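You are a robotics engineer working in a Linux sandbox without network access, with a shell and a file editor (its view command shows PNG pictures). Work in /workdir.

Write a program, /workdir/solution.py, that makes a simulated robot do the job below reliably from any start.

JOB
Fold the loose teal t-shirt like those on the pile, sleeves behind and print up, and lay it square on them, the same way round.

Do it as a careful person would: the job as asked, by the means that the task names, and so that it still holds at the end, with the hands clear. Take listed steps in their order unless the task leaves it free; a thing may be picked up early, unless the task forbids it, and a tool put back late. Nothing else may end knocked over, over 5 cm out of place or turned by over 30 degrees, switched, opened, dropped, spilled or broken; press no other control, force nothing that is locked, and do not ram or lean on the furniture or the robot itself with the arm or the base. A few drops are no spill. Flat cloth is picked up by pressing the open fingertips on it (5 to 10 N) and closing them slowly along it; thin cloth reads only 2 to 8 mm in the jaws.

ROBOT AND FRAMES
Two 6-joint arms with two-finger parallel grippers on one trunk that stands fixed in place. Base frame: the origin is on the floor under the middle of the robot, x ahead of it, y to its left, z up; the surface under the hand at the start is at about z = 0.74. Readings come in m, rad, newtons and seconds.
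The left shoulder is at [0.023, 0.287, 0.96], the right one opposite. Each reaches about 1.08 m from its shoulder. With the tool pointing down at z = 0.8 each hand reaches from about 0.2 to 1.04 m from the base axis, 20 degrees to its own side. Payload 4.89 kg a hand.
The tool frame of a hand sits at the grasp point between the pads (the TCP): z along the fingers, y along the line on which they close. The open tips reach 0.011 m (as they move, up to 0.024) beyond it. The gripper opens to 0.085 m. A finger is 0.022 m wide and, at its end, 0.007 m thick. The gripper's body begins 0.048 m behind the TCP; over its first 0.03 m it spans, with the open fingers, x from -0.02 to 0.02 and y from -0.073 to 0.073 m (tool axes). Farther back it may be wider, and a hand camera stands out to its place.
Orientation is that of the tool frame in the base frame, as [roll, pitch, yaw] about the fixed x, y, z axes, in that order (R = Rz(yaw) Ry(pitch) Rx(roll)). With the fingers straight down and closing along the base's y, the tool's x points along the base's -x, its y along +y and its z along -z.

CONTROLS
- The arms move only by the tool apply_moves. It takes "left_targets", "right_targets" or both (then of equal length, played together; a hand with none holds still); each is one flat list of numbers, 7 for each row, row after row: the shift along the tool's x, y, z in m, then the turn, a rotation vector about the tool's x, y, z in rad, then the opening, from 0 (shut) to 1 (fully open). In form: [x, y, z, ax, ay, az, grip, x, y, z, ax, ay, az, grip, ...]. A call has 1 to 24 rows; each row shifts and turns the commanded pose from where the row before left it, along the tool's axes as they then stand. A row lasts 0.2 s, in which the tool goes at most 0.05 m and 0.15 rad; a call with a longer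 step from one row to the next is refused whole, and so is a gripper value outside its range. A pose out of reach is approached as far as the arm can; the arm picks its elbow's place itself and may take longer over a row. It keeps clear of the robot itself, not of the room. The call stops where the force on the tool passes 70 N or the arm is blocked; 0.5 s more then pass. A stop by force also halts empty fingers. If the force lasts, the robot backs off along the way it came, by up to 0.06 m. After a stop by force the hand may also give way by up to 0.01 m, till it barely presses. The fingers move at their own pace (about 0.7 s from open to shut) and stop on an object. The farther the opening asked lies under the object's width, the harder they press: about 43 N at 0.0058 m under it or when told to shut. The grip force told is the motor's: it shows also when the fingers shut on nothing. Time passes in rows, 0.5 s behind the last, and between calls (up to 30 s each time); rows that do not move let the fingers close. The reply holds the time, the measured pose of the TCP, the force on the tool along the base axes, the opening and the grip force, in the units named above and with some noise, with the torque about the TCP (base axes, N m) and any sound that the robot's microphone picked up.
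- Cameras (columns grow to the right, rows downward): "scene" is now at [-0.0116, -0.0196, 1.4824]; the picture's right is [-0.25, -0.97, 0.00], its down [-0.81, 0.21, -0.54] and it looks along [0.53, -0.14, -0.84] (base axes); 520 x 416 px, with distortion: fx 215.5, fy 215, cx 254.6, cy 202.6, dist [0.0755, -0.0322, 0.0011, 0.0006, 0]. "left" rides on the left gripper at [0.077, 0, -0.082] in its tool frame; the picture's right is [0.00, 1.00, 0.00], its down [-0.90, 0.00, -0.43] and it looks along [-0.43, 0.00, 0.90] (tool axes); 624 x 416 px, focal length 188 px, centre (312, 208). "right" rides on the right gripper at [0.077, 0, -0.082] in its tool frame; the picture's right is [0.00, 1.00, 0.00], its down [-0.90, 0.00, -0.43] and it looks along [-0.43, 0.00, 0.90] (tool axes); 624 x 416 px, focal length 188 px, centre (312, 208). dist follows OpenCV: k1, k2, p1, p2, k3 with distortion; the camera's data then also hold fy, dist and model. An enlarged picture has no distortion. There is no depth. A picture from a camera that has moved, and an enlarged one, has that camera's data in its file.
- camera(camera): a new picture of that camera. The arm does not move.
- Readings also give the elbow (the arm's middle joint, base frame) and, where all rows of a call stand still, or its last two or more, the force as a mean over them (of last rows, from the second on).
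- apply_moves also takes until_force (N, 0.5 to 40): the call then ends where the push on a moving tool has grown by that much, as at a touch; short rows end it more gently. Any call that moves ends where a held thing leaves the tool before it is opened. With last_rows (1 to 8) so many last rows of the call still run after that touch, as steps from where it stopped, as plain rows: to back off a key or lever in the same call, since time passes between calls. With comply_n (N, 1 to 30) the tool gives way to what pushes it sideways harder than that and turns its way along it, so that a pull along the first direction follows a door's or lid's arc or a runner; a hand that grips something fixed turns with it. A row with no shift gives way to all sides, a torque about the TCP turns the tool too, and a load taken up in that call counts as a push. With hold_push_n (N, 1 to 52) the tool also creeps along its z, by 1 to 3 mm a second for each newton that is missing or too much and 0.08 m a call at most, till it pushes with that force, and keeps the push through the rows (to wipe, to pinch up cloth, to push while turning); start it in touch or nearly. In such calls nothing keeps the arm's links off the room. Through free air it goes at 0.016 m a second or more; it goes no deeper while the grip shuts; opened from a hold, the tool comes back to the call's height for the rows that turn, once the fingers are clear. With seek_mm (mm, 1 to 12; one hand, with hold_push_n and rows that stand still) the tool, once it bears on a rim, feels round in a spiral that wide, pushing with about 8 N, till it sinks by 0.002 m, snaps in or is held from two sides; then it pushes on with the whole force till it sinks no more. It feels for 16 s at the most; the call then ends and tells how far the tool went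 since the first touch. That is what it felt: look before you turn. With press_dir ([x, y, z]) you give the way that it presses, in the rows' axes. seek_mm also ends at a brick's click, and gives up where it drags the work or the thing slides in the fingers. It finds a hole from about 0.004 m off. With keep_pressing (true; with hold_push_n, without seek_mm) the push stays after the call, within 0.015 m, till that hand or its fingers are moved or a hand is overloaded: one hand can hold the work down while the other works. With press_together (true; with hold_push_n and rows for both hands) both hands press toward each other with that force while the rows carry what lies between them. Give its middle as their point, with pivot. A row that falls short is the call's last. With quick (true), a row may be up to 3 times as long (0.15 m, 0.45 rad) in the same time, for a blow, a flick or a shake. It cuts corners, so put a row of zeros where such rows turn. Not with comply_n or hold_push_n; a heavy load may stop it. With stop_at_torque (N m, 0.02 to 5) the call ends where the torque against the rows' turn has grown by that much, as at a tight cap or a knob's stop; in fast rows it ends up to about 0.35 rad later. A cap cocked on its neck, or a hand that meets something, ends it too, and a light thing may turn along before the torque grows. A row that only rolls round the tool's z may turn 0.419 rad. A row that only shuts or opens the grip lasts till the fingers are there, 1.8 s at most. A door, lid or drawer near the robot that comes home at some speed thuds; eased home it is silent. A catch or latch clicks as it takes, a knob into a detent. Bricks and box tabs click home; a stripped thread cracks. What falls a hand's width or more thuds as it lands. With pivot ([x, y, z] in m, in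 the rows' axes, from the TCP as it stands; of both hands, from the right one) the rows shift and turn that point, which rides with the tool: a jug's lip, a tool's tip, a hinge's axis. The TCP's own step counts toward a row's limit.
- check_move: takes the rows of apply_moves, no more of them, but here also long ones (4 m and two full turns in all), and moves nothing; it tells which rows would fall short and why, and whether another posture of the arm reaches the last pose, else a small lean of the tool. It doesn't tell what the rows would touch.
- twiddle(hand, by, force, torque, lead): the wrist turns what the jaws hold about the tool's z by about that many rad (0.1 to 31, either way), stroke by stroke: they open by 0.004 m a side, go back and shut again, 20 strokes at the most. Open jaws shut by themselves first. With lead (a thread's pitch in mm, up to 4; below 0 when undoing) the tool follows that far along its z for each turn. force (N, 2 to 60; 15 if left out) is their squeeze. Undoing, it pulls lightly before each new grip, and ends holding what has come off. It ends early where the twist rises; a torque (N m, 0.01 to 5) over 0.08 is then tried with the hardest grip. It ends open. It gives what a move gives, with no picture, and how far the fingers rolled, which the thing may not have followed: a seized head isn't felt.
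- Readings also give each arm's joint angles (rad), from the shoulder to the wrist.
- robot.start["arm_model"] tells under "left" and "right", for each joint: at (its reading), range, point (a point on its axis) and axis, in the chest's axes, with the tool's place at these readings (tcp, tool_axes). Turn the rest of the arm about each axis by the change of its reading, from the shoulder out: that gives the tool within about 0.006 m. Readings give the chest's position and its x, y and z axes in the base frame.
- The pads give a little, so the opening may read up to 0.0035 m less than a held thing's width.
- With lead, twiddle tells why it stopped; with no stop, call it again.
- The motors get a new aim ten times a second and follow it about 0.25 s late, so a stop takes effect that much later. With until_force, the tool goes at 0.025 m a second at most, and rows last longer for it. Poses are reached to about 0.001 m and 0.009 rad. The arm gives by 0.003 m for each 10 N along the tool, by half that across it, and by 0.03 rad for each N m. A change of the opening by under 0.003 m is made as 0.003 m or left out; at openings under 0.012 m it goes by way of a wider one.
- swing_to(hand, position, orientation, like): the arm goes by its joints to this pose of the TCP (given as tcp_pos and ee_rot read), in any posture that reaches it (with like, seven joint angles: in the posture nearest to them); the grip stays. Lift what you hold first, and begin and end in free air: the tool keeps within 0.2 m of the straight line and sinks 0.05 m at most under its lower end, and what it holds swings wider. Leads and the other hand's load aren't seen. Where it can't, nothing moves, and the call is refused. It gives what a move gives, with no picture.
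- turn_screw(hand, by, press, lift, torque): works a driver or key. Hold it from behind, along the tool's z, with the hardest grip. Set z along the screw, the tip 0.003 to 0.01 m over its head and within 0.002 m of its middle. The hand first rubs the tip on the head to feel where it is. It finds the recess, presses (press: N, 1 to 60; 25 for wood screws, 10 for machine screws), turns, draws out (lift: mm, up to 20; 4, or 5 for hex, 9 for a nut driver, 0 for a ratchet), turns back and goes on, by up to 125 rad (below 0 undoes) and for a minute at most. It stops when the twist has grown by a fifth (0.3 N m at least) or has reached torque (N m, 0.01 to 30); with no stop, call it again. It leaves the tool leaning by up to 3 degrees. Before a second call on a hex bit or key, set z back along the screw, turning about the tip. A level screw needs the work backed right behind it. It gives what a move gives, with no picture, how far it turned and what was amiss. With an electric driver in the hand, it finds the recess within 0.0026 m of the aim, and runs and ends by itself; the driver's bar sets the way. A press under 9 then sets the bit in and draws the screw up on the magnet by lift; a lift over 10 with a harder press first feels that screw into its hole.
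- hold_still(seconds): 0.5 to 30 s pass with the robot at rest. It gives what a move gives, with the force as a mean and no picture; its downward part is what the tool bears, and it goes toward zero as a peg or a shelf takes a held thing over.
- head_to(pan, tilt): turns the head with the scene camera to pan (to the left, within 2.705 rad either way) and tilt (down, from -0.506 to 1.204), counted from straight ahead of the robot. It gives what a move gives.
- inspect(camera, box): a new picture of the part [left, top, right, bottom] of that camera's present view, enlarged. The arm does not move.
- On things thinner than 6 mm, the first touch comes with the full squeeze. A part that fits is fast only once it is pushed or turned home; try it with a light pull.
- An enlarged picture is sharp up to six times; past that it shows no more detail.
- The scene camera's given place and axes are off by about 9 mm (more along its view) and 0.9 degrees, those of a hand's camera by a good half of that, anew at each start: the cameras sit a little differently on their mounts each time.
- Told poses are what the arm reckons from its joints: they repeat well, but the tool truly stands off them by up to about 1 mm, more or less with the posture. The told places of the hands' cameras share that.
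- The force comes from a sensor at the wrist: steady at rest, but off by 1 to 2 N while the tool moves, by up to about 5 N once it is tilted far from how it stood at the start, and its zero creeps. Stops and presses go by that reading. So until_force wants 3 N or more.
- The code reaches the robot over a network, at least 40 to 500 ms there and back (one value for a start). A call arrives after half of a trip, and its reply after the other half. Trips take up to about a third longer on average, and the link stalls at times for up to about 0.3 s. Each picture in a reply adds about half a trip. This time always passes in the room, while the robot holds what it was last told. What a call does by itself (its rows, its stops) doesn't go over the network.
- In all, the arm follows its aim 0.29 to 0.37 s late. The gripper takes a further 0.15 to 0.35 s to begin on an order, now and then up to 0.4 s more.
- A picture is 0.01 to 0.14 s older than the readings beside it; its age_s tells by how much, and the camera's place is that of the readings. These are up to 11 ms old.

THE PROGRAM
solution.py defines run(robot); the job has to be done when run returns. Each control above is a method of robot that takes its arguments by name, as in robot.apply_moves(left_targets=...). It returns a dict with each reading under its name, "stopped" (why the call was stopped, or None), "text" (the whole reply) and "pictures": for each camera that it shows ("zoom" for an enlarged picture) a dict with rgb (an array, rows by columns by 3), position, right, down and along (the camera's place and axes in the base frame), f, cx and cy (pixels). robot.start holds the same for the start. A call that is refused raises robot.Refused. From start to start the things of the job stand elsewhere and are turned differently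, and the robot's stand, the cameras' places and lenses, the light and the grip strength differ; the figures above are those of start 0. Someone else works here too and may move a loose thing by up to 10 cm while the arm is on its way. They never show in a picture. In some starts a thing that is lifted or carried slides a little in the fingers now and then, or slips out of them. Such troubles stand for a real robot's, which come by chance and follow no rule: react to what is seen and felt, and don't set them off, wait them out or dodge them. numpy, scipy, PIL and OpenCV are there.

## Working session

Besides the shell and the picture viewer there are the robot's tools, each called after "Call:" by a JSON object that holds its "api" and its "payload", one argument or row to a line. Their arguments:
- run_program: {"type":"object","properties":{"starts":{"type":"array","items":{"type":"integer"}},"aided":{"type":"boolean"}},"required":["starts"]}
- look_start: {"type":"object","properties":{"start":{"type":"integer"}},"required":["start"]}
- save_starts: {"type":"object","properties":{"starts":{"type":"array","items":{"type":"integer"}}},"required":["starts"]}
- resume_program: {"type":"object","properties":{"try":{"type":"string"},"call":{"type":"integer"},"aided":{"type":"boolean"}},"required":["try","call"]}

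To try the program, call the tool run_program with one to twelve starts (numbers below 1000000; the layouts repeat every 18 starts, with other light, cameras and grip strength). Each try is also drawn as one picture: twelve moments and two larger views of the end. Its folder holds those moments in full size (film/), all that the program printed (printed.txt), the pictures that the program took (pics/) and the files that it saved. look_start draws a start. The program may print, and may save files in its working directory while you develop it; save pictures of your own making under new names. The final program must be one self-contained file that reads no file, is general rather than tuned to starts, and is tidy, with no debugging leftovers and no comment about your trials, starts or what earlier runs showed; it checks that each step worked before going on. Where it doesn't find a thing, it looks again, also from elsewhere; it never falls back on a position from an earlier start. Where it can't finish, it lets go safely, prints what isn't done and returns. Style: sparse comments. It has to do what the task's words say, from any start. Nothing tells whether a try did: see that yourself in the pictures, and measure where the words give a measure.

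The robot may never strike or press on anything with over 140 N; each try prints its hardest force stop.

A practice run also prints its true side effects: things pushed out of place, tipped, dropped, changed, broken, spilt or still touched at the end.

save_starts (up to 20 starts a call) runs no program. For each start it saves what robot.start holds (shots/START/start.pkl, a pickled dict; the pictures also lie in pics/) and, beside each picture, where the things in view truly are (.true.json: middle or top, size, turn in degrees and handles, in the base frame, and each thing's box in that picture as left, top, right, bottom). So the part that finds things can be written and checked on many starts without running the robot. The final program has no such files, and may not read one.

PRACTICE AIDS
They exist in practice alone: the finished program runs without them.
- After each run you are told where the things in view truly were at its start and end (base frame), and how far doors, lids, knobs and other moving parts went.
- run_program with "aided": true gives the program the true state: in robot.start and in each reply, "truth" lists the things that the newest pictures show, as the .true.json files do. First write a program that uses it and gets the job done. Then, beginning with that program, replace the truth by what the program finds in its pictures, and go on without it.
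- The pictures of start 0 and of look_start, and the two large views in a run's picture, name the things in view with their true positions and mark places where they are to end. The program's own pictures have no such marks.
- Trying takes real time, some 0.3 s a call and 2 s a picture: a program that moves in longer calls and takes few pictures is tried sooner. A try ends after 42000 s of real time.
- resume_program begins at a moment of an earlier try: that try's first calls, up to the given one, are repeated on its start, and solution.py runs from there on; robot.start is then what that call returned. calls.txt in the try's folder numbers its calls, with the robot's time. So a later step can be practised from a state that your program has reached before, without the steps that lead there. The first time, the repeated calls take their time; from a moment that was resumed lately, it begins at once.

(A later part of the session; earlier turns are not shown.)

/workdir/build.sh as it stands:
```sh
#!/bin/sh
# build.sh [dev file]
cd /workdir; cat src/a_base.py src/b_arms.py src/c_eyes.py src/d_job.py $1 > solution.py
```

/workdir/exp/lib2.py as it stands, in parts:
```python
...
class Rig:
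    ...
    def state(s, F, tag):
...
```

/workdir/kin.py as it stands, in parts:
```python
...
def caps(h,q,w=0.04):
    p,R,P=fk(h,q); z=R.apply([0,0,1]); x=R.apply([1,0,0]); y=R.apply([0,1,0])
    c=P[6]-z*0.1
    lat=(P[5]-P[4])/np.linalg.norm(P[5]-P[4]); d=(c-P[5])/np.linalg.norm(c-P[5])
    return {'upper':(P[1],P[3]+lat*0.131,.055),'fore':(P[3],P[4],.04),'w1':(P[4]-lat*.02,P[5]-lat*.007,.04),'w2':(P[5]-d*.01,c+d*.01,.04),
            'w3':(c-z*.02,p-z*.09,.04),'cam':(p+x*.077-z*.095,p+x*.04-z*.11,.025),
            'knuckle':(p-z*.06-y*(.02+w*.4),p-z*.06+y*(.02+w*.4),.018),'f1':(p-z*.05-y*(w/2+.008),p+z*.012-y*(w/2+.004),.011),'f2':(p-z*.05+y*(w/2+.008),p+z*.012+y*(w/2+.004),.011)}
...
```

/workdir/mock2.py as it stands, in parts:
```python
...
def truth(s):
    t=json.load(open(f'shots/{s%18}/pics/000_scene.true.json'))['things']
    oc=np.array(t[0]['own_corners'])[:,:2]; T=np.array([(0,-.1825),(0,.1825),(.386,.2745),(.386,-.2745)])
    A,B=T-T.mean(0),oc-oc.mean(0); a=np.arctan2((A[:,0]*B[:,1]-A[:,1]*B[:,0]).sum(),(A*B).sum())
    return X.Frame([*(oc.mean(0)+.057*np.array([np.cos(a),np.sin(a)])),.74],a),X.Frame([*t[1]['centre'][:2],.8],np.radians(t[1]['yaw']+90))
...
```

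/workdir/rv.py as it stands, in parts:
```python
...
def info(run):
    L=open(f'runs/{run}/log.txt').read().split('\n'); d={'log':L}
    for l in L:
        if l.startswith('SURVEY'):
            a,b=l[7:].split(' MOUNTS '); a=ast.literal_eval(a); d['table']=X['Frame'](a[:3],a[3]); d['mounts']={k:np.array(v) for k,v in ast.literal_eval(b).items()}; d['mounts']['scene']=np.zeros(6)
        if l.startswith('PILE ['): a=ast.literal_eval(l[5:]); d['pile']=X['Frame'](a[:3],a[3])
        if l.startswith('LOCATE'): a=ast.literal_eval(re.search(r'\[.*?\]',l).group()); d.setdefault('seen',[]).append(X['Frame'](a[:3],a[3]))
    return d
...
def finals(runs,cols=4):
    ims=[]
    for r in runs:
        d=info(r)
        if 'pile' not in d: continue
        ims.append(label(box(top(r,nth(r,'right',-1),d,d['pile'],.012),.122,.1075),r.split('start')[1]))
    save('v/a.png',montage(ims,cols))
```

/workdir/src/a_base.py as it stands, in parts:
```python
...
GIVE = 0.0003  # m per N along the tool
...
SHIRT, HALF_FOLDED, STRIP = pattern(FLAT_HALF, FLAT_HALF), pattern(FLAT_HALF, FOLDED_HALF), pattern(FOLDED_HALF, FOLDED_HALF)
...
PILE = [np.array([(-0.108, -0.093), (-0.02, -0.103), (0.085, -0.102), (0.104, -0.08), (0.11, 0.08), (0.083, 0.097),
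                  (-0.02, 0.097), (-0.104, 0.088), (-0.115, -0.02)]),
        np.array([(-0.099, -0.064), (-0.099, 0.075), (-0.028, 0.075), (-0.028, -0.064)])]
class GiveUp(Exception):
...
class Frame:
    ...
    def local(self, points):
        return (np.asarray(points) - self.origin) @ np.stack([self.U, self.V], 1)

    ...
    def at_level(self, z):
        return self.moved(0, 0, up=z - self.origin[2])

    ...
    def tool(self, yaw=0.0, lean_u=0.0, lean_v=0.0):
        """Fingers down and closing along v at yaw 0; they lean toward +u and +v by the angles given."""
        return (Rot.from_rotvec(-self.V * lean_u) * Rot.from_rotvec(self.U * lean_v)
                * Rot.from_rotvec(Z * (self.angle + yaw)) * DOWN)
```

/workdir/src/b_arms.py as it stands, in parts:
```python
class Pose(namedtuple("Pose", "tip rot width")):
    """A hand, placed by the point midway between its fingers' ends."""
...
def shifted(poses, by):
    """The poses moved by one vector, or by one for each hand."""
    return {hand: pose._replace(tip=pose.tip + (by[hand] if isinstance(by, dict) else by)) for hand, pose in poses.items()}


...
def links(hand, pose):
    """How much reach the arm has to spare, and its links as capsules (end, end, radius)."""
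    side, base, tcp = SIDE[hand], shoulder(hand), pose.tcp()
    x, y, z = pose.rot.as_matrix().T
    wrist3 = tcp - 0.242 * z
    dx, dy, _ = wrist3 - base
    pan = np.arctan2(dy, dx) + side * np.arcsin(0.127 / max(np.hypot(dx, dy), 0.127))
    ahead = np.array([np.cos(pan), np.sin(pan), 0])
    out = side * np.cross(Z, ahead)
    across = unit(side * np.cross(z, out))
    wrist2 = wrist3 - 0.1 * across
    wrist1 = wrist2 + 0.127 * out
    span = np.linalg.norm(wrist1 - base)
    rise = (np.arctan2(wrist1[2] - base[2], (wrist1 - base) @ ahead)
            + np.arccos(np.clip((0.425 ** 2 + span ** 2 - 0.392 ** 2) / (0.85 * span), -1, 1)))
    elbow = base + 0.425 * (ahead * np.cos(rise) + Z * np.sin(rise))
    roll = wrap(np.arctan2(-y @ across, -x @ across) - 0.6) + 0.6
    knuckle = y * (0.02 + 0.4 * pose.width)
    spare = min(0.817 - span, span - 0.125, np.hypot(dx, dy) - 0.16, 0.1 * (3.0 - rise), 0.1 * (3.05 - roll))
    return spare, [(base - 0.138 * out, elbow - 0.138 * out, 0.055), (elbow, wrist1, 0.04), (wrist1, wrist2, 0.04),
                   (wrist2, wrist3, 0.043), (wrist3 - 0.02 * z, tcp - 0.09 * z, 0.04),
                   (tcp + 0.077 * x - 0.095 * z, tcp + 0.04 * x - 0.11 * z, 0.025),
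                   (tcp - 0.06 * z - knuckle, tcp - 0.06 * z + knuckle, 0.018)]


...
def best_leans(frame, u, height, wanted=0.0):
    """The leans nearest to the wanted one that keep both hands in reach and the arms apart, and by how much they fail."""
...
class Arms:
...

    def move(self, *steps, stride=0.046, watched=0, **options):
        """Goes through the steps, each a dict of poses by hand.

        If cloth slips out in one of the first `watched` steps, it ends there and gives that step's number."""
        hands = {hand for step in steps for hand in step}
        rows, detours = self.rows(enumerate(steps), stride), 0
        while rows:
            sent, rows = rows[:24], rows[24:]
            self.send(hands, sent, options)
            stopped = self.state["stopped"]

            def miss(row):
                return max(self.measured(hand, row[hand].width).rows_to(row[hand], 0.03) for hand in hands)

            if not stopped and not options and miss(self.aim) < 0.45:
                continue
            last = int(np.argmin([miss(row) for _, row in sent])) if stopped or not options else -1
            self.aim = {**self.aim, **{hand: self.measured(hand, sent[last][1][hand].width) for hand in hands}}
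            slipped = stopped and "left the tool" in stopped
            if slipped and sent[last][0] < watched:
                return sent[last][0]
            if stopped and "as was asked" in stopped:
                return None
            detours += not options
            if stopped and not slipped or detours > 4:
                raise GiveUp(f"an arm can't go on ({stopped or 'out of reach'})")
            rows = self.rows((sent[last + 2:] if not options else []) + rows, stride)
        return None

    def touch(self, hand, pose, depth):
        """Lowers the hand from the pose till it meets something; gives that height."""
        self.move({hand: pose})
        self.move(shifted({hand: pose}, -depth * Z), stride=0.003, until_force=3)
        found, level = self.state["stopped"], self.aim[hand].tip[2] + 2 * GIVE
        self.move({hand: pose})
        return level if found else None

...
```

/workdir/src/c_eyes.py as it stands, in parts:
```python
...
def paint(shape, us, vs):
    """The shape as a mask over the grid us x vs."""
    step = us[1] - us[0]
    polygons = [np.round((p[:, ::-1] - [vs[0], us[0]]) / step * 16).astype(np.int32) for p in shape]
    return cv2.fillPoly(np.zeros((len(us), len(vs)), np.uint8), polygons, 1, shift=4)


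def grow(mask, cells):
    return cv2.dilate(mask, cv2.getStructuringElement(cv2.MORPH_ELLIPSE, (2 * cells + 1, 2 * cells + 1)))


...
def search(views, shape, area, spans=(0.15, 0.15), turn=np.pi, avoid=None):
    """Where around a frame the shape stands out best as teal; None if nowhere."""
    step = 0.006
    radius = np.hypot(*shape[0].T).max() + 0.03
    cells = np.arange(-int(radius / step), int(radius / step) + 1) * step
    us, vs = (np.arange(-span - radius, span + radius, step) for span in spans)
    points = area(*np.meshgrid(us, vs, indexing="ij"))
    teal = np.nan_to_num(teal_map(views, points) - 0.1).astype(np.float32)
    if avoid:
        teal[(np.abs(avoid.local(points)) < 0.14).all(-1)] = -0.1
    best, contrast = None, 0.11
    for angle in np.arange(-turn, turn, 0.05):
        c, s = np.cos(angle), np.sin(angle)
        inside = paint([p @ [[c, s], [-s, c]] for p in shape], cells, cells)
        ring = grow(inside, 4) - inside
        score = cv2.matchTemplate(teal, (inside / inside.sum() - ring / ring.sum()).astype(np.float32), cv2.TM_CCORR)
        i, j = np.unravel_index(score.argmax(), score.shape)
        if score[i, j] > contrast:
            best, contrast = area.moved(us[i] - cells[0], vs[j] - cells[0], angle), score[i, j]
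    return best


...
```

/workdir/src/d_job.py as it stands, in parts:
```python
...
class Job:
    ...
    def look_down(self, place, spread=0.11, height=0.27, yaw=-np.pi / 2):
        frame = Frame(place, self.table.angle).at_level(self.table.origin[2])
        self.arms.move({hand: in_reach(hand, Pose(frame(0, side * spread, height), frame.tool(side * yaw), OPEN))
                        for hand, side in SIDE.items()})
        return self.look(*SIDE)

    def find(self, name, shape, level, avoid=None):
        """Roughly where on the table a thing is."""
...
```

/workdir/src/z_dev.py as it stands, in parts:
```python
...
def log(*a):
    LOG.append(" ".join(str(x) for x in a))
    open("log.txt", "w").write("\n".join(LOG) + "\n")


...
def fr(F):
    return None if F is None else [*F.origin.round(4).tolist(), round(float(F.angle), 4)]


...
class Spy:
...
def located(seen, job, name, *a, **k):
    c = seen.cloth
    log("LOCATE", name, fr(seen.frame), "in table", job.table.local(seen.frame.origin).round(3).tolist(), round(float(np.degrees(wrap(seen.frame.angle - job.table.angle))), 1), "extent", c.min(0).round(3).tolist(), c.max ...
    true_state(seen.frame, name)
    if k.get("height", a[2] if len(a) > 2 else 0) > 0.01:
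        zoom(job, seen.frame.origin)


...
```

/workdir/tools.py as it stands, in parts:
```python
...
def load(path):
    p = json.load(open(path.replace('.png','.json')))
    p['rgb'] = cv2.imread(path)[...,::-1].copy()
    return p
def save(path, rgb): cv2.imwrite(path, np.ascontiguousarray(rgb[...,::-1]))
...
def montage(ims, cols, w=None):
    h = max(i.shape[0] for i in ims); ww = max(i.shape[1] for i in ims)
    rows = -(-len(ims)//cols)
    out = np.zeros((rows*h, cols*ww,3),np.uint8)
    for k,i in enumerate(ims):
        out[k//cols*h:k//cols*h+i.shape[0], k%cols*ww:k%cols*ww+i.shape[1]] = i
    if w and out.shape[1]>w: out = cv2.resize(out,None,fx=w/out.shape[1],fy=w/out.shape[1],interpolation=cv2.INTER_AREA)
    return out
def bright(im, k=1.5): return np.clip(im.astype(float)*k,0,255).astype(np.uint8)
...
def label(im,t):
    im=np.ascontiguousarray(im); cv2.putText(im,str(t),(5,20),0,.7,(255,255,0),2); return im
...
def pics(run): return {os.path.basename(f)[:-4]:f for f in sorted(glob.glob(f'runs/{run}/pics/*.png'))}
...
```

```bash
cd /workdir; cat > vt5.py <<'E'
from rv import *
import glob
ims=[]
for r in sorted(glob.glob('runs/009_*')):
    r=r[5:]; d=info(r)
    if len(d.get('seen',[]))<4: continue
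    L=d['log']; i=[k for k,l in enumerate(L) if l.startswith('LOCATE the folded')][0]
    print(r,L[i][L[i].index('in table'):],'\n    ',L[i+1][23:200])
    zs=[n for n in pics(r) if n.endswith('zoom')]
    im=load(pics(r)[zs[0]])['rgb']; ims.append(label(bright(cv2.resize(im,(468,374),interpolation=cv2.INTER_AREA),1.4),r[9:]))
save('v/a.png',montage(ims,4))
E
python vt5.py
```

```text
009_start100 in table [0.154, 0.001] -2.2 extent [-0.12, -0.102] [0.12, 0.102] 
     centre [-0.012, -0.001, 0.011] top 0.034 neck [0.105, 0.002, 0.002] corners [[-0.117, -0.103, 0.018], [0.12, -0.094, 0.014], [0.117, 0.086, 0.01], [-0.118, 0.101, 0.019]] own [[
009_start104 in table [0.133, 0.001] -1.5 extent [-0.12, -0.106] [0.118, 0.102] 
     centre [-0.013, -0.002, 0.011] top 0.032 neck [0.105, 0.001, 0.002] corners [[-0.119, -0.105, 0.018], [0.113, -0.098, 0.005], [0.117, 0.097, 0.02], [-0.116, 0.1, 0.004]] own [[0
009_start105 in table [0.124, 0.002] -0.7 extent [-0.12, -0.102] [0.12, 0.1] 
     centre [-0.013, -0.002, 0.011] top 0.036 neck [0.104, -0.001, 0.002] corners [[-0.116, 0.099, 0.004], [-0.117, -0.102, 0.023], [0.119, -0.093, 0.01], [0.118, 0.096, 0.023]] own 
009_start108 in table [0.14, 0.006] -6.8 extent [-0.12, -0.104] [0.116, 0.102] 
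     centre [-0.014, -0.0, 0.011] top 0.03 neck [0.102, 0.004, 0.002] corners [[-0.118, -0.104, 0.019], [0.117, -0.087, 0.013], [0.113, 0.096, 0.014], [-0.121, 0.1, 0.007]] own [[0.1
009_start109 in table [0.117, 0.003] -1.0 extent [-0.122, -0.1] [0.118, 0.102] 
     centre [-0.011, -0.001, 0.011] top 0.033 neck [0.109, -0.001, 0.002] corners [[-0.113, -0.103, 0.017], [0.116, -0.09, 0.013], [0.113, 0.094, 0.012], [-0.121, 0.099, 0.012]] own 
009_start110 in table [0.143, 0.004] -5.5 extent [-0.12, -0.102] [0.118, 0.1] 
     centre [-0.013, -0.001, 0.012] top 0.043 neck [0.104, 0.007, 0.002] corners [[-0.118, 0.098, 0.023], [-0.104, -0.101, 0.036], [0.118, -0.095, 0.012], [0.114, 0.099, 0.023]] own 
009_start111 in table [0.118, -0.001] 1.6 extent [-0.12, -0.1] [0.118, 0.104] 
     centre [-0.011, 0.001, 0.011] top 0.032 neck [0.109, -0.003, 0.002] corners [[-0.116, 0.105, 0.014], [-0.117, -0.099, 0.019], [0.118, -0.093, 0.017], [0.112, 0.099, 0.017]] own 
009_start113 in table [0.12, -0.0] 0.9 extent [-0.12, -0.1] [0.118, 0.102] 
     centre [-0.011, -0.001, 0.011] top 0.037 neck [0.107, -0.003, 0.002] corners [[-0.109, 0.101, 0.02], [-0.117, -0.101, 0.023], [0.117, -0.095, 0.012], [0.115, 0.097, 0.018]] own 
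009_start114 in table [0.117, 0.0] -0.6 extent [-0.122, -0.102] [0.118, 0.102] 
     centre [-0.011, -0.001, 0.011] top 0.03 neck [0.111, -0.002, 0.002] corners [[-0.119, -0.103, 0.008], [0.109, -0.094, 0.019], [0.113, 0.099, 0.012], [-0.12, 0.101, 0.011]] own [
009_start116 in table [0.141, -0.005] 4.8 extent [-0.122, -0.104] [0.116, 0.104] 
     centre [-0.011, -0.0, 0.011] top 0.034 neck [0.109, -0.003, 0.002] corners [[-0.12, 0.104, 0.012], [-0.114, -0.1, 0.005], [0.116, -0.098, 0.009], [0.116, 0.1, 0.02]] own [[0.118
009_start117 in table [0.115, -0.0] 1.0 extent [-0.122, -0.1] [0.116, 0.102] 
     centre [-0.012, 0.002, 0.011] top 0.034 neck [0.108, -0.003, 0.002] corners [[-0.113, -0.099, 0.005], [0.117, -0.09, 0.014], [0.11, 0.098, 0.016], [-0.119, 0.105, 0.012]] own [[
```

View /workdir/v/a.png

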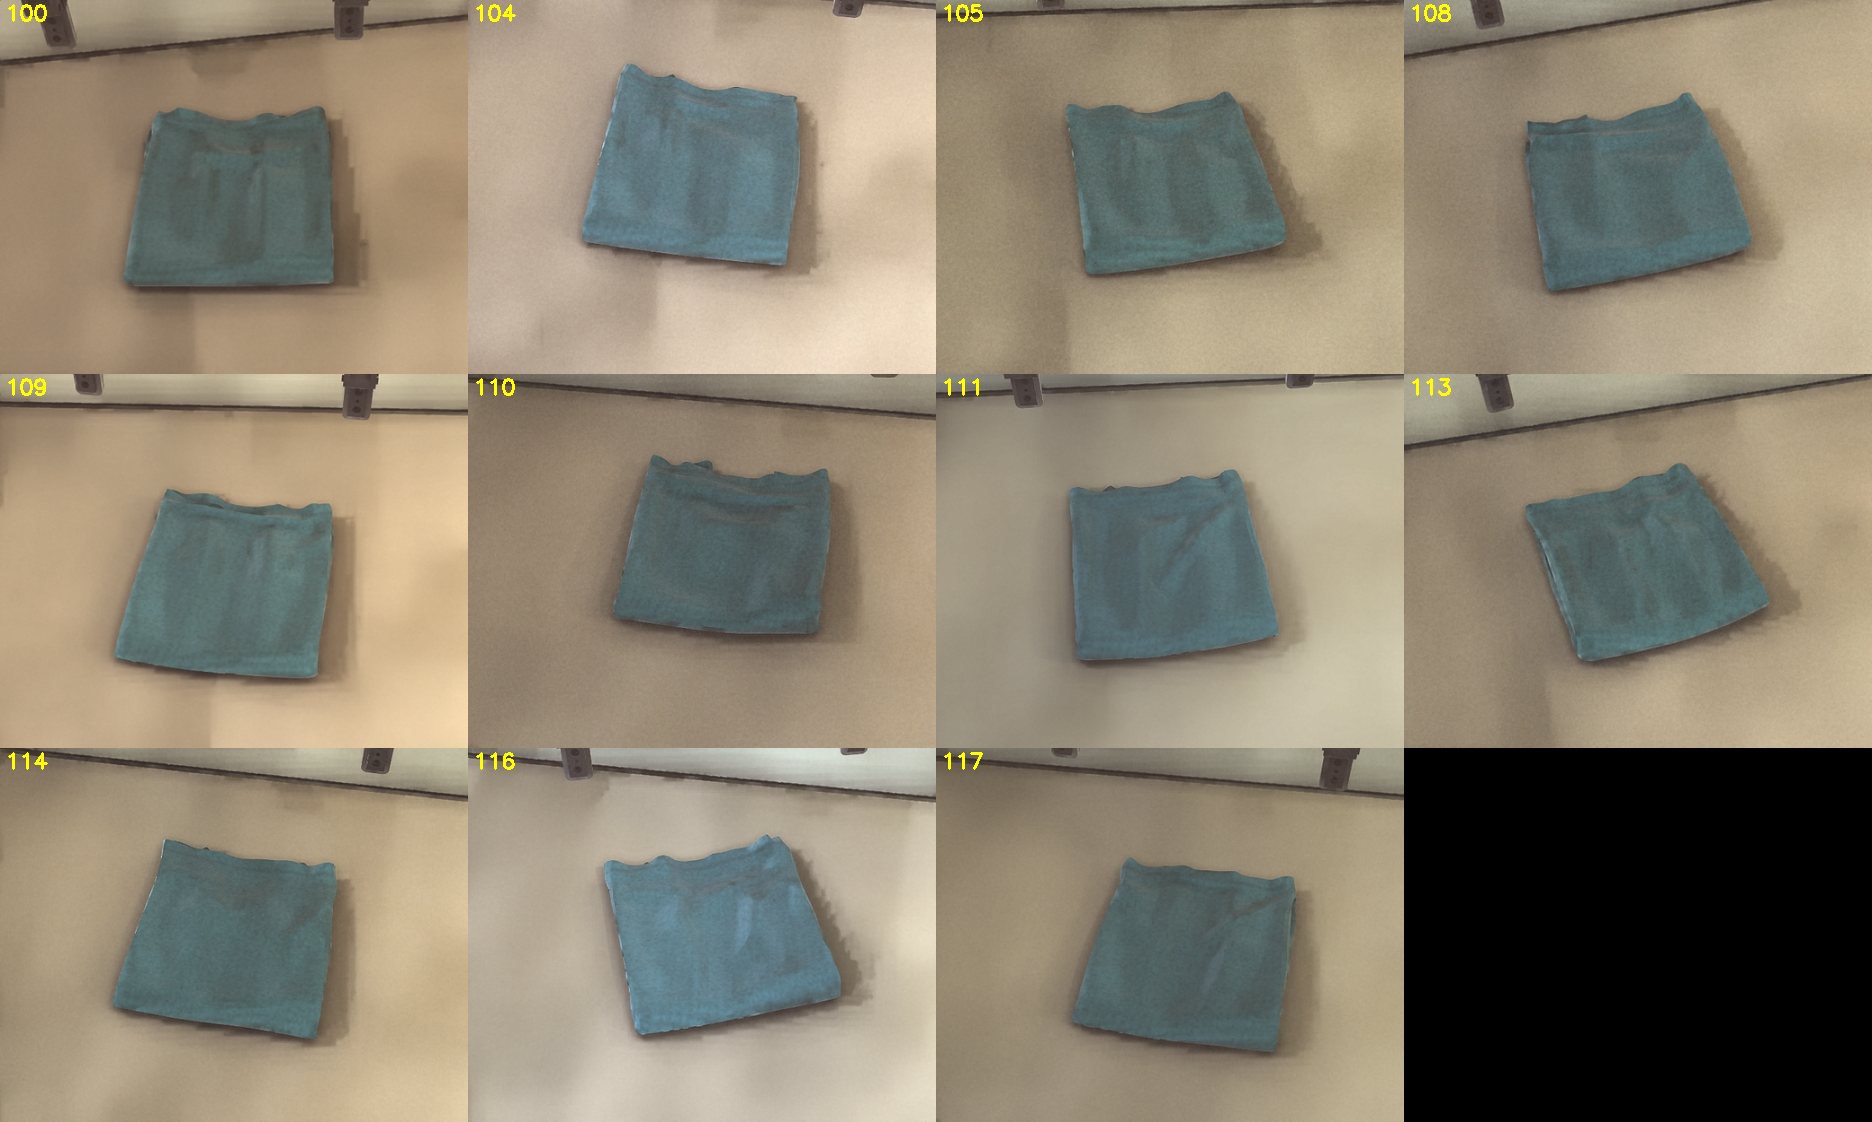

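```bash
cd /workdir; for s in 100 104 108 116; do grep -E "press<|touch<" runs/009_start$s/log.txt | cut -c1-200; echo; done; sed -n '1,200p' runs/009_start111/log.txt | tail -22 | cut -c1-260
```

```text
  6 t=5.7 touch<survey | l z=0.7897 F=[0.2, -0.3, 0.3] w=0.0 
  7 t=8.4 touch<survey | l z=0.7637 F=[0.4, -0.1, 0.4] w=0.0 stopped in row 11 (left hand): the force on the tool changed by as much as was asked; the commanded pose now lies on the row's line, as far
  8 t=9.3 touch<survey | l z=0.7896 F=[0.1, 0.3, 0.0] w=0.0 
  28 t=30.9 press<pinch<fold<fold_side | l z=0.7653 F=[-1.2, 0.1, 6.0] w=0.0328 | r z=0.7654 F=[-1.4, -0.6, 6.9] w=0.0356 
  40 t=52.4 press<pinch<fold<fold_side | l z=0.7644 F=[0.0, 1.3, 6.2] w=0.038 | r z=0.7654 F=[-2.1, 0.2, 8.3] w=0.0328 
  51 t=71.5 press<pinch<fold<fold_hem | l z=0.7657 F=[1.1, 1.3, 9.4] w=0.0376 | r z=0.7663 F=[-0.2, -0.8, 8.5] w=0.0372 
  73 t=109.7 touch<survey_pile | r z=0.8643 F=[-0.6, 0.1, 0.7] w=0.0 
  74 t=113.2 touch<survey_pile | r z=0.8263 F=[-0.6, 0.6, -0.2] w=0.0 stopped in row 15 (right hand): the force on the tool changed by as much as was asked; the commanded pose now lies on the row's li
  75 t=114.1 touch<survey_pile | r z=0.8646 F=[0.2, 0.0, 0.2] w=0.0 
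  82 t=124.1 press<pinch<pick_up | l z=0.765 F=[-0.4, 0.6, 8.8] w=0.0528 | r z=0.7653 F=[-1.3, -0.4, 8.2] w=0.0524 

  6 t=7.8 touch<survey | l z=0.7895 F=[-0.1, 0.0, -0.6] w=0.0 
  7 t=10.8 touch<survey | l z=0.7637 F=[-0.3, 0.3, -0.3] w=0.0 stopped in row 11 (left hand): the force on the tool changed by as much as was asked; the commanded pose now lies on the row's line, as f
  8 t=11.8 touch<survey | l z=0.7894 F=[0.2, 0.8, -1.1] w=0.0 
  28 t=39.7 press<pinch<fold<fold_side | l z=0.7649 F=[-0.5, 0.2, 4.7] w=0.0332 | r z=0.7649 F=[-0.5, -0.7, 6.7] w=0.0357 
  40 t=64.6 press<pinch<fold<fold_side | l z=0.7649 F=[-1.6, 0.8, 6.3] w=0.0357 | r z=0.7654 F=[-0.7, -0.8, 6.9] w=0.0328 
  51 t=86.2 press<pinch<fold<fold_hem | l z=0.7655 F=[0.3, 0.8, 6.5] w=0.0376 | r z=0.7655 F=[1.2, -2.5, 10.3] w=0.0372 
  73 t=128.0 touch<survey_pile | r z=0.8656 F=[0.9, -0.9, 0.3] w=0.0 
  74 t=131.9 touch<survey_pile | r z=0.8256 F=[0.9, -0.5, 0.0] w=0.0 stopped in row 16 (right hand): the force on the tool changed by as much as was asked; the commanded pose now lies on the row's lin
  75 t=133.0 touch<survey_pile | r z=0.8644 F=[0.6, -0.8, 0.0] w=0.0 
  82 t=143.4 press<pinch<pick_up | l z=0.7653 F=[0.7, 1.5, 6.6] w=0.0527 | r z=0.766 F=[1.3, 0.2, 5.1] w=0.0521 

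  6 t=5.9 touch<survey | l z=0.7904 F=[0.1, -0.3, -0.3] w=0.0 
  7 t=8.7 touch<survey | l z=0.7642 F=[-0.2, 0.0, 1.2] w=0.0 stopped in row 11 (left hand): the force on the tool changed by as much as was asked; the commanded pose now lies on the row's line, as far
  8 t=9.7 touch<survey | l z=0.7892 F=[0.0, 0.0, -0.5] w=0.0 
  28 t=32.5 press<pinch<fold<fold_side | l z=0.7658 F=[-1.0, -0.1, 4.8] w=0.0332 | r z=0.7646 F=[-0.7, -0.1, 4.9] w=0.0352 
  40 t=56.3 press<pinch<fold<fold_side | l z=0.7647 F=[-0.6, 0.7, 7.8] w=0.038 | r z=0.7652 F=[-0.2, 0.5, 2.3] w=0.0328 
  51 t=75.8 press<pinch<fold<fold_hem | l z=0.7661 F=[0.1, 1.8, 9.2] w=0.0372 | r z=0.7658 F=[-0.2, 0.3, 6.6] w=0.0376 
  73 t=113.8 touch<survey_pile | r z=0.8644 F=[0.2, 0.1, 0.1] w=0.0 
  74 t=117.5 touch<survey_pile | r z=0.8251 F=[0.5, 0.2, 0.6] w=0.0 stopped in row 15 (right hand): the force on the tool changed by as much as was asked; the commanded pose now lies on the row's line
  75 t=118.4 touch<survey_pile | r z=0.8649 F=[-0.2, 0.5, -0.5] w=0.0 
  82 t=128.0 press<pinch<pick_up | l z=0.7659 F=[-0.1, 0.4, 5.2] w=0.0528 | r z=0.7654 F=[-0.1, -0.4, 4.7] w=0.0528 

  6 t=6.2 touch<survey | l z=0.7898 F=[0.0, -0.1, 0.1] w=0.0 
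  7 t=9.0 touch<survey | l z=0.7641 F=[0.9, -0.7, 1.3] w=0.0 stopped in row 11 (left hand): the force on the tool changed by as much as was asked; the commanded pose now lies on the row's line, as far
  8 t=9.9 touch<survey | l z=0.7896 F=[-0.7, -0.2, 0.1] w=0.0 
  28 t=32.6 press<pinch<fold<fold_side | l z=0.7657 F=[1.1, -0.1, 5.6] w=0.0307 | r z=0.7655 F=[-0.4, -0.6, 4.4] w=0.0352 
  40 t=55.9 press<pinch<fold<fold_side | l z=0.765 F=[-1.2, 0.7, 4.8] w=0.0381 | r z=0.7657 F=[-0.8, -0.3, 4.7] w=0.0333 
  51 t=76.1 press<pinch<fold<fold_hem | l z=0.7665 F=[-0.4, 0.9, 7.9] w=0.0381 | r z=0.7665 F=[0.3, -0.7, 7.2] w=0.0371 
  73 t=113.3 touch<survey_pile | r z=0.8653 F=[0.4, 0.3, 0.6] w=0.0 
  74 t=117.0 touch<survey_pile | r z=0.8264 F=[-0.2, 0.7, -0.1] w=0.0 stopped in row 15 (right hand): the force on the tool changed by as much as was asked; the commanded pose now lies on the row's li
  75 t=118.0 touch<survey_pile | r z=0.8641 F=[0.0, 0.2, -0.8] w=0.0 
  82 t=127.1 press<pinch<pick_up | l z=0.7667 F=[0.6, 0.7, 8.2] w=0.0467 | r z=0.7668 F=[0.3, -0.3, 7.1] w=0.0467 

  77 t=142.4 pick_up | l z=0.9806 F=[0.2, -0.5, 0.6] w=0.052 | r z=0.9838 F=[-0.2, 0.1, -0.1] w=0.052 
  78 t=144.3 pinch<pick_up | l z=0.8102 F=[0.3, -0.2, 0.8] w=0.052 | r z=0.8134 F=[-0.3, 0.7, -0.2] w=0.052 
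  79 pic left look<unmoved<pinch<pick_up
  80 pic right look<unmoved<pinch<pick_up
   fit unmoved<pinch<pick_up share 0.97 moved 0.0028
  81 t=147.2 press<pinch<pick_up | l z=0.7645 F=[-0.4, -0.5, 9.5] w=0.0528 | r z=0.7657 F=[0.1, 0.0, 4.8] w=0.0524 
  82 t=150.0 pinch<pick_up | l z=0.7685 F=[3.6, -1.2, 13.7] w=0.008 | r z=0.769 F=[2.5, 1.8, 8.3] w=0.008 
  83 t=153.4 carry<pick_up | l z=1.0638 F=[0.3, 0.0, 0.1] w=0.0072 | r z=1.066 F=[-0.6, 0.7, -0.8] w=0.0076 
  84 pic scene 
TRUTH hang centre [-0.007, 0.001, -0.087] top 0.026 neck [-0.002, 0.006, -0.214] corners [[-0.071, -0.082, -0.183], [0.002, -0.101, 0.0], [0.002, 0.101, -0.121], [-0.055, 0.095, -0.203]] own [[-0.02, 0.069, -0.217], [-0.016, -0.049, -0.205], [0.001, 0.057, -0.
   leans 0.147 0.229 [[30.0, -7.0], [20.0, 0.0]] 0.0
   leans 0.0 0.0 [[0.0, -0.0], [0.0, 0.0]] 0.0
  85 t=158.8 carry<lay_down | l z=1.059 F=[0.9, 0.1, 0.6] w=0.0072 | r z=1.0646 F=[-0.3, 0.2, -0.4] w=0.0076 
   leans 0.03 0.144 [[10.0, -0.0], [20.0, 0.0]] 0.0
   leans -0.085 0.018 [[-10.0, -0.0], [10.0, 0.0]] 0.0
   leans -0.14 0.05 [[-20.0, -0.0], [-30.0, 7.0]] 0.0
  86 t=163.2 lay_down | l z=0.8462 F=[0.9, -0.9, 2.0] w=0.0068 | r z=0.8569 F=[0.2, 0.3, 0.0] w=0.0076 
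  87 t=165.0 lay_down | l z=0.8458 F=[-0.3, -0.7, 0.8] w=0.03 | r z=0.857 F=[-0.1, 0.2, 0.1] w=0.0304 
  88 t=166.2 lay_down | l z=0.8457 F=[0.0, -0.6, 0.8] w=0.03 | r z=0.8561 F=[-0.1, 0.0, 0.3] w=0.0304 
  89 t=167.4 lay_down | l z=0.8458 F=[1.1, -0.4, 0.6] w=0.03 | r z=0.8533 F=[0.1, 0.1, 0.1] w=0.0304 
  90 t=168.7 lay_down | l z=0.8459 F=[-0.4, -0.3, 1.0] w=0.03 | r z=0.8504 F=[0.1, 0.8, -0.1] w=0.0304 
  91 t=169.8 lay_down | l z=0.8471 F=[0.1, -0.4, 0.4] w=0.03 | r z=0.8493 F=[0.3, 0.4, -0.4] w=0.0304 
```

```bash
cd /workdir; sed -i 's/elbow - 0.138 \* out, 0.055)/elbow - 0.138 * out, 0.095)/' src/b_arms.py; sed -i "s/P\[3\]+lat\*0.131,.055)/P[3]+lat*0.131,.1)/" kin.py; ./build.sh; cat > vt5.py <<'E'
import numpy as np, mock2, solution as X
for n in range(18):
    F,P=mock2.truth(n); P=P.at_level(.802); out=[]
    for u,h in ((.03,.145),(-.085,.018),(-.125,.025),(-.14,.025)):
        l,s=X.best_leans(P,u,h,.26); out.append(f"{np.degrees(l).round().astype(int).ravel().tolist()} {s:.3f}")
    print(n,P.origin[:2].round(3),round(float(np.degrees(P.angle))),*out)
E
OMP_NUM_THREADS=1 python vt5.py
```

```text
0 [ 0.595 -0.554] -6 [40, -28, 10, 0] 0.000 [20, -14, 10, 0] 0.000 [10, -14, 10, 0] 0.000 [20, -7, 0, 0] 0.000
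1 [ 0.504 -0.472] -17 [30, 0, 10, 0] 0.000 [10, 0, 10, 0] 0.000 [10, 0, 10, 0] 0.000 [10, 0, 10, 0] 0.000
2 [ 0.487 -0.368] -25 [10, 0, 10, 0] 0.000 [10, 0, 10, 0] 0.000 [10, 0, 10, 0] 0.000 [10, 0, 10, 0] 0.000
3 [ 0.389 -0.459] -1 [10, 0, 20, 0] 0.000 [-20, 0, 0, 0] 0.000 [-20, 0, -20, 0] 0.011 [10, -21, 50, 21] 0.000
4 [ 0.519 -0.468] -3 [20, -7, 10, 0] 0.000 [10, 0, 10, 0] 0.000 [0, 0, 10, 0] 0.000 [0, 0, 10, 0] 0.000
5 [ 0.464 -0.593] 10 [20, -28, 10, 0] 0.000 [-20, -28, 10, 0] 0.000 [-20, -28, -20, 0] 0.000 [-20, -28, -30, 0] 0.012
6 [ 0.482 -0.454] -30 [20, 0, 10, 0] 0.000 [10, 0, 10, 0] 0.000 [10, 0, 10, 0] 0.000 [10, 0, 10, 0] 0.000
7 [ 0.493 -0.503] 23 [10, -14, 10, 0] 0.000 [-10, -14, 10, 0] 0.000 [-20, -14, 10, 0] 0.001 [-20, -14, 0, 0] 0.000
8 [ 0.488 -0.333] -2 [10, 0, 10, 0] 0.000 [10, 0, 10, 0] 0.000 [10, 0, 10, 0] 0.000 [10, 0, 10, 0] 0.000
9 [ 0.486 -0.416] -18 [10, 0, 10, 0] 0.000 [10, 0, 10, 0] 0.000 [10, 0, 10, 0] 0.000 [10, 0, 10, 0] 0.000
10 [ 0.414 -0.474] 4 [20, 0, 30, 0] 0.000 [-20, 0, 10, 0] 0.000 [-20, 0, -10, 0] 0.000 [-20, 0, -20, 7] 0.011
11 [ 0.423 -0.293] 17 [10, 0, 10, 0] 0.000 [0, 0, 10, 0] 0.000 [-10, 0, 10, 0] 0.000 [-10, 0, 0, 0] 0.000
12 [ 0.51  -0.444] 21 [10, -7, 10, 0] 0.000 [0, 0, 20, 0] 0.000 [-10, 0, 10, 0] 0.000 [-10, 0, 10, 0] 0.000
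13 [ 0.471 -0.506] -1 [30, -7, 10, 0] 0.000 [0, -7, 10, 0] 0.000 [-10, -7, 10, 0] 0.000 [-20, -7, 10, 0] 0.000
14 [ 0.467 -0.484] -28 [30, 0, 10, 0] 0.000 [10, 0, 10, 0] 0.000 [10, 0, 10, 0] 0.000 [10, 0, 0, 0] 0.000
15 [ 0.524 -0.447] -7 [30, 0, 20, 0] 0.000 [10, 0, 10, 0] 0.000 [10, 0, 10, 0] 0.000 [10, 0, 10, 0] 0.000
16 [ 0.455 -0.432] -19 [10, 0, 10, 0] 0.000 [10, 0, 10, 0] 0.000 [10, 0, 0, 0] 0.000 [0, 0, 0, 0] 0.000
17 [ 0.536 -0.353] 6 [10, 0, 10, 0] 0.000 [10, 0, 10, 0] 0.000 [10, 0, 10, 0] 0.000 [10, 0, 10, 0] 0.000
```

```bash
cd /workdir; python - <<'E'
import json
for t in json.load(open('shots/0/pics/000_scene.true.json'))['things']: print({k:v for k,v in t.items() if k not in('corners','own_corners')})
E
python - <<'E'
from rv import *
finals([f'009_start{s}' for s in (104,105,108,109,110,114,116,117)])
for s in (104,105,108,109,110,114,116,117): print(s,[l for l in info(f'009_start{s}')['log'] if l.startswith('TRUTH end')][0][10:210])
E
```

```text
{'name': 'teal recital t-shirt', 'centre': [0.651, -0.127, 0.742], 'top_z': 0.747, 'lies_open': 1.0, 'neck': [0.874, -0.108, 0.742], 'box': [177, 139, 305, 236]}
{'name': 'folded recital t-shirt', 'centre': [0.595, -0.554, 0.792], 'size': [0.215, 0.244, 0.021], 'yaw': -96.0, 'tilt': 0, 'foot_top_z': [0.781, 0.802], 'box': [309, 140, 370, 180]}
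{'name': 'folded recital t-shirt', 'centre': [0.596, -0.565, 0.771], 'size': [0.215, 0.244, 0.021], 'yaw': -95.0, 'tilt': 0, 'foot_top_z': [0.759, 0.783], 'box': [310, 151, 369, 182]}
{'name': 'folded recital t-shirt', 'centre': [0.602, -0.562, 0.75], 'size': [0.215, 0.244, 0.021], 'yaw': -98.0, 'tilt': 0, 'foot_top_z': [0.738, 0.762], 'box': [307, 149, 364, 185]}
104 centre [-0.018, -0.002, 0.012] top 0.038 neck [0.104, -0.007, 0.003] corners [[-0.122, -0.101, 0.026], [0.084, -0.115, 0.003], [0.091, 0.107, 0.008], [-0.124, 0.087, 0.013]] own [[0.102, 0.057, 0.002]
105 centre [-0.013, -0.004, 0.012] top 0.035 neck [0.103, -0.009, 0.005] corners [[-0.118, -0.1, 0.008], [0.096, -0.111, 0.006], [0.099, 0.099, 0.01], [-0.122, 0.098, 0.009]] own [[0.104, 0.043, 0.004], [
108 centre [-0.018, 0.002, 0.015] top 0.04 neck [0.098, -0.006, 0.002] corners [[-0.12, -0.096, 0.007], [0.081, -0.102, 0.007], [0.103, 0.094, 0.014], [-0.114, 0.1, 0.027]] own [[0.076, 0.059, 0.006], [0.
109 centre [-0.001, -0.001, 0.012] top 0.032 neck [0.123, -0.01, -0.001] corners [[-0.113, -0.099, 0.022], [0.114, -0.104, 0.015], [0.106, 0.12, -0.0], [-0.112, 0.089, 0.017]] own [[0.12, 0.082, 0.005], [
110 centre [-0.008, -0.0, 0.01] top 0.032 neck [0.113, -0.013, 0.002] corners [[-0.117, -0.095, 0.028], [0.105, -0.104, 0.026], [0.104, 0.114, 0.011], [-0.118, 0.09, 0.017]] own [[0.112, 0.082, 0.005], [0
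114 centre [-0.017, 0.0, 0.013] top 0.035 neck [0.107, 0.004, 0.003] corners [[-0.118, -0.101, 0.017], [0.101, -0.099, 0.016], [0.1, 0.099, 0.007], [-0.121, 0.098, 0.013]] own [[0.08, 0.046, 0.018], [0.09
116 centre [-0.01, 0.006, 0.011] top 0.031 neck [0.109, 0.018, 0.001] corners [[-0.127, 0.094, 0.019], [-0.111, -0.1, 0.025], [0.109, -0.094, 0.019], [0.086, 0.127, 0.01]] own [[0.098, 0.101, 0.003], [0.1
117 centre [-0.011, -0.001, 0.013] top 0.039 neck [0.115, -0.007, 0.002] corners [[-0.117, -0.097, 0.024], [0.097, -0.1, 0.003], [0.102, 0.114, 0.006], [-0.115, 0.095, 0.022]] own [[0.112, 0.084, 0.007], 
```

View /workdir/v/a.png

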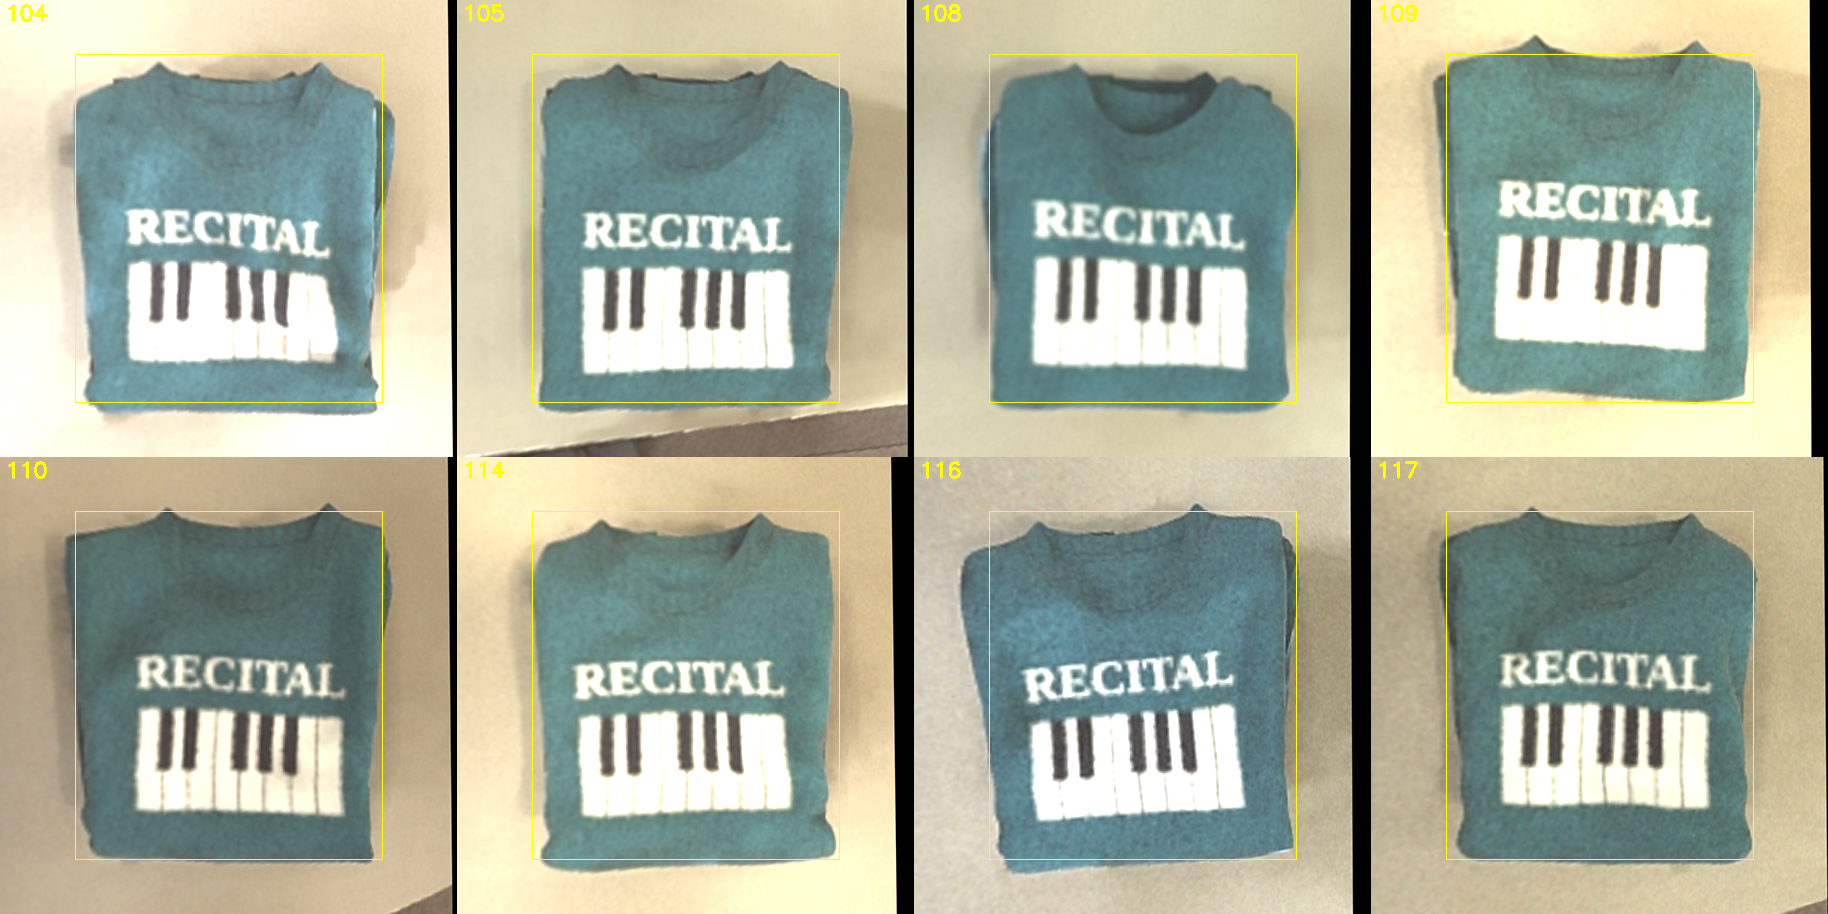

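```bash
cd /workdir; cat > vt6.py <<'E'
import sys,glob,re,ast,numpy as np
def parse(l):
    g=lambda k,pat: np.array(ast.literal_eval(re.search(k+' ('+pat+')',l).group(1)))
    return dict(centre=g('centre',r'\[.*?\]'),neck=g('neck',r'\[.*?\]'),corners=g('corners',r'\[\[.*?\]\]'),own=g('own',r'\[\[.*?\]\]'),top=float(re.search(r'top (\S+)',l).group(1)))
if __name__=='__main__':
  for r in sorted(glob.glob(f'runs/{sys.argv[1]}_*')):
    L=open(r+'/log.txt').read().split('\n'); out=[r[5:]]
    for tag,sg in(('TRUTH the folded',-1),('TRUTH hang',1),('TRUTH laid',1),('TRUTH end',1)):
        ls=[l for l in L if l.startswith(tag)]
        if not ls: continue
        t=parse(ls[-1]); h=t['own'][:2].mean(0); k=2 if 'hang' in tag else 0
        out.append(f"|{tag[6:10]} neck {t['neck'][k]:.3f} {sg*t['neck'][1]:+.3f} hem {h[k]:.3f} {sg*h[1]:+.3f} w {abs(t['own'][0][1]-t['own'][1][1]):.3f} top {t['top']:.3f}")
    print(*out)
E
python vt6.py 009; python vt6.py 007 2>/dev/null | head
```

```text
009_start100 |the  neck 0.104 -0.003 hem 0.115 -0.005 w 0.075 top 0.033 |hang neck -0.215 -0.006 hem -0.212 -0.003 w 0.107 top 0.024
009_start101
009_start104 |the  neck 0.098 -0.004 hem 0.112 -0.007 w 0.066 top 0.033 |hang neck -0.202 -0.004 hem -0.206 +0.005 w 0.133 top 0.030 |end neck 0.104 -0.007 hem 0.102 -0.009 w 0.133 top 0.038
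009_start105 |the  neck 0.095 -0.006 hem 0.108 -0.015 w 0.068 top 0.037 |hang neck -0.203 -0.016 hem -0.206 -0.012 w 0.110 top 0.030 |end neck 0.103 -0.009 hem 0.110 -0.015 w 0.117 top 0.035
009_start108 |the  neck 0.098 -0.001 hem 0.113 -0.001 w 0.056 top 0.031 |hang neck -0.205 +0.001 hem -0.210 +0.015 w 0.118 top 0.029 |end neck 0.098 -0.006 hem 0.069 +0.006 w 0.106 top 0.040
009_start109 |the  neck 0.101 +0.006 hem 0.107 -0.007 w 0.067 top 0.034 |hang neck -0.214 +0.004 hem -0.206 +0.022 w 0.154 top 0.022 |end neck 0.123 -0.010 hem 0.115 +0.004 w 0.157 top 0.032
009_start110 |the  neck 0.103 -0.006 hem 0.120 +0.008 w 0.076 top 0.043 |hang neck -0.209 -0.009 hem -0.213 +0.013 w 0.134 top 0.027 |end neck 0.113 -0.013 hem 0.115 +0.008 w 0.148 top 0.032
009_start111 |the  neck 0.105 +0.006 hem 0.112 +0.007 w 0.053 top 0.033 |hang neck -0.214 +0.006 hem -0.211 +0.010 w 0.118 top 0.026
009_start113 |the  neck 0.104 +0.003 hem 0.115 +0.003 w 0.053 top 0.038
009_start114 |the  neck 0.092 +0.007 hem 0.095 -0.001 w 0.053 top 0.040 |hang neck -0.201 +0.001 hem -0.194 +0.002 w 0.112 top 0.032 |end neck 0.107 +0.004 hem 0.087 -0.011 w 0.113 top 0.035
009_start116 |the  neck 0.106 +0.004 hem 0.115 +0.004 w 0.080 top 0.035 |hang neck -0.216 +0.008 hem -0.215 +0.015 w 0.149 top 0.021 |end neck 0.109 +0.018 hem 0.106 +0.015 w 0.172 top 0.031
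009_start117 |the  neck 0.098 +0.004 hem 0.108 -0.003 w 0.055 top 0.037 |hang neck -0.212 -0.005 hem -0.209 +0.005 w 0.128 top 0.026 |end neck 0.115 -0.007 hem 0.102 +0.015 w 0.138 top 0.039
007_start18
007_start20
007_start21
007_start23
007_start24
007_start25
007_start26
007_start28
007_start29
007_start30
```

```bash
cd /workdir; cp -r src src_v9; python - <<'E'
import re
def sub(f,a,b):
    s=open(f).read(); assert s.count(a)==1,(f,a,s.count(a)); open(f,'w').write(s.replace(a,b))
f='src/b_arms.py'
sub(f,'''    def move(self, *steps, stride=0.046, watched=0, **options):
        """Goes through the steps, each a dict of poses by hand.
''','''    def move(self, *steps, stride=0.046, watched=0, exact=True, **options):
        """Goes through the steps, each a dict of poses by hand; unless `exact`, only as far as the arms can.
''')
sub(f,'''            if stopped and "as was asked" in stopped:
                return None
            detours += not options
            if stopped and not slipped or detours > 4:
                raise GiveUp(f"an arm can't go on ({stopped or 'out of reach'})")
''','''            detours += not options
            if stopped and not slipped or detours > 4:
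                if exact:
                    raise GiveUp(f"an arm can't go on ({stopped or 'out of reach'})")
                break
''')
sub(f,'''        """Lowers the hand from the pose till it meets something; gives that height."""
        self.move({hand: pose})
        self.move(shifted({hand: pose}, -depth * Z), stride=0.003, until_force=3)
        found, level = self.state["stopped"], self.aim[hand].tip[2] + 2 * GIVE
''','''        """Lowers the hand from the pose till it meets cloth; gives that height."""
        self.move({hand: pose})
        self.move(shifted({hand: pose}, -depth * Z), stride=0.002, exact=False, until_force=3)
        found, level = self.state["stopped"], self.aim[hand].tip[2]
''')
sub(f,"np.hypot(dx, dy) - 0.16,","np.hypot(dx, dy) - 0.175,")
f='src/c_eyes.py'
sub(f,'''    """Where around a frame the shape stands out best as teal; None if nowhere."""''','''    """Where around a frame the shape stands out best as teal, apart from the (frame, shape) to avoid; None if nowhere."""''')
sub(f,'''        teal[(np.abs(avoid.local(points)) < 0.14).all(-1)] = -0.1
''','''        place, (outline, *_) = avoid
        teal[grow(paint([area.local(place(*outline.T))], us, vs), 8) > 0] = -0.1
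''')
E
cat > exp/probe.py <<'E'


def run(robot):
    job = Job(Spy(robot))
    F = job.table = job.find("the loose shirt", SHIRT, 0.74)
    log("PILE found", fr(job.find("the pile", PILE, 0.8, (F, SHIRT))))
    job.look_down(F(-0.13, 0), 0.15, 0.3, 0)
    for u, v, w, h in ((-0.13, 0.07, 0.035, 0.025), (-0.1, 0.09, 0.035, 0.024), (-0.16, 0.05, 0.035, 0.0245), (-0.13, 0.07, 0.0, 0.025), (-0.1, 0.09, 0.0, 0.024)):
        log("TOUCH", w, job.arms.touch("left", Pose(F(u, v, h), F.tool(), w), 0.046))
E
./build.sh "src/z_dev.py exp/probe.py"
```

```text
(no output)
```

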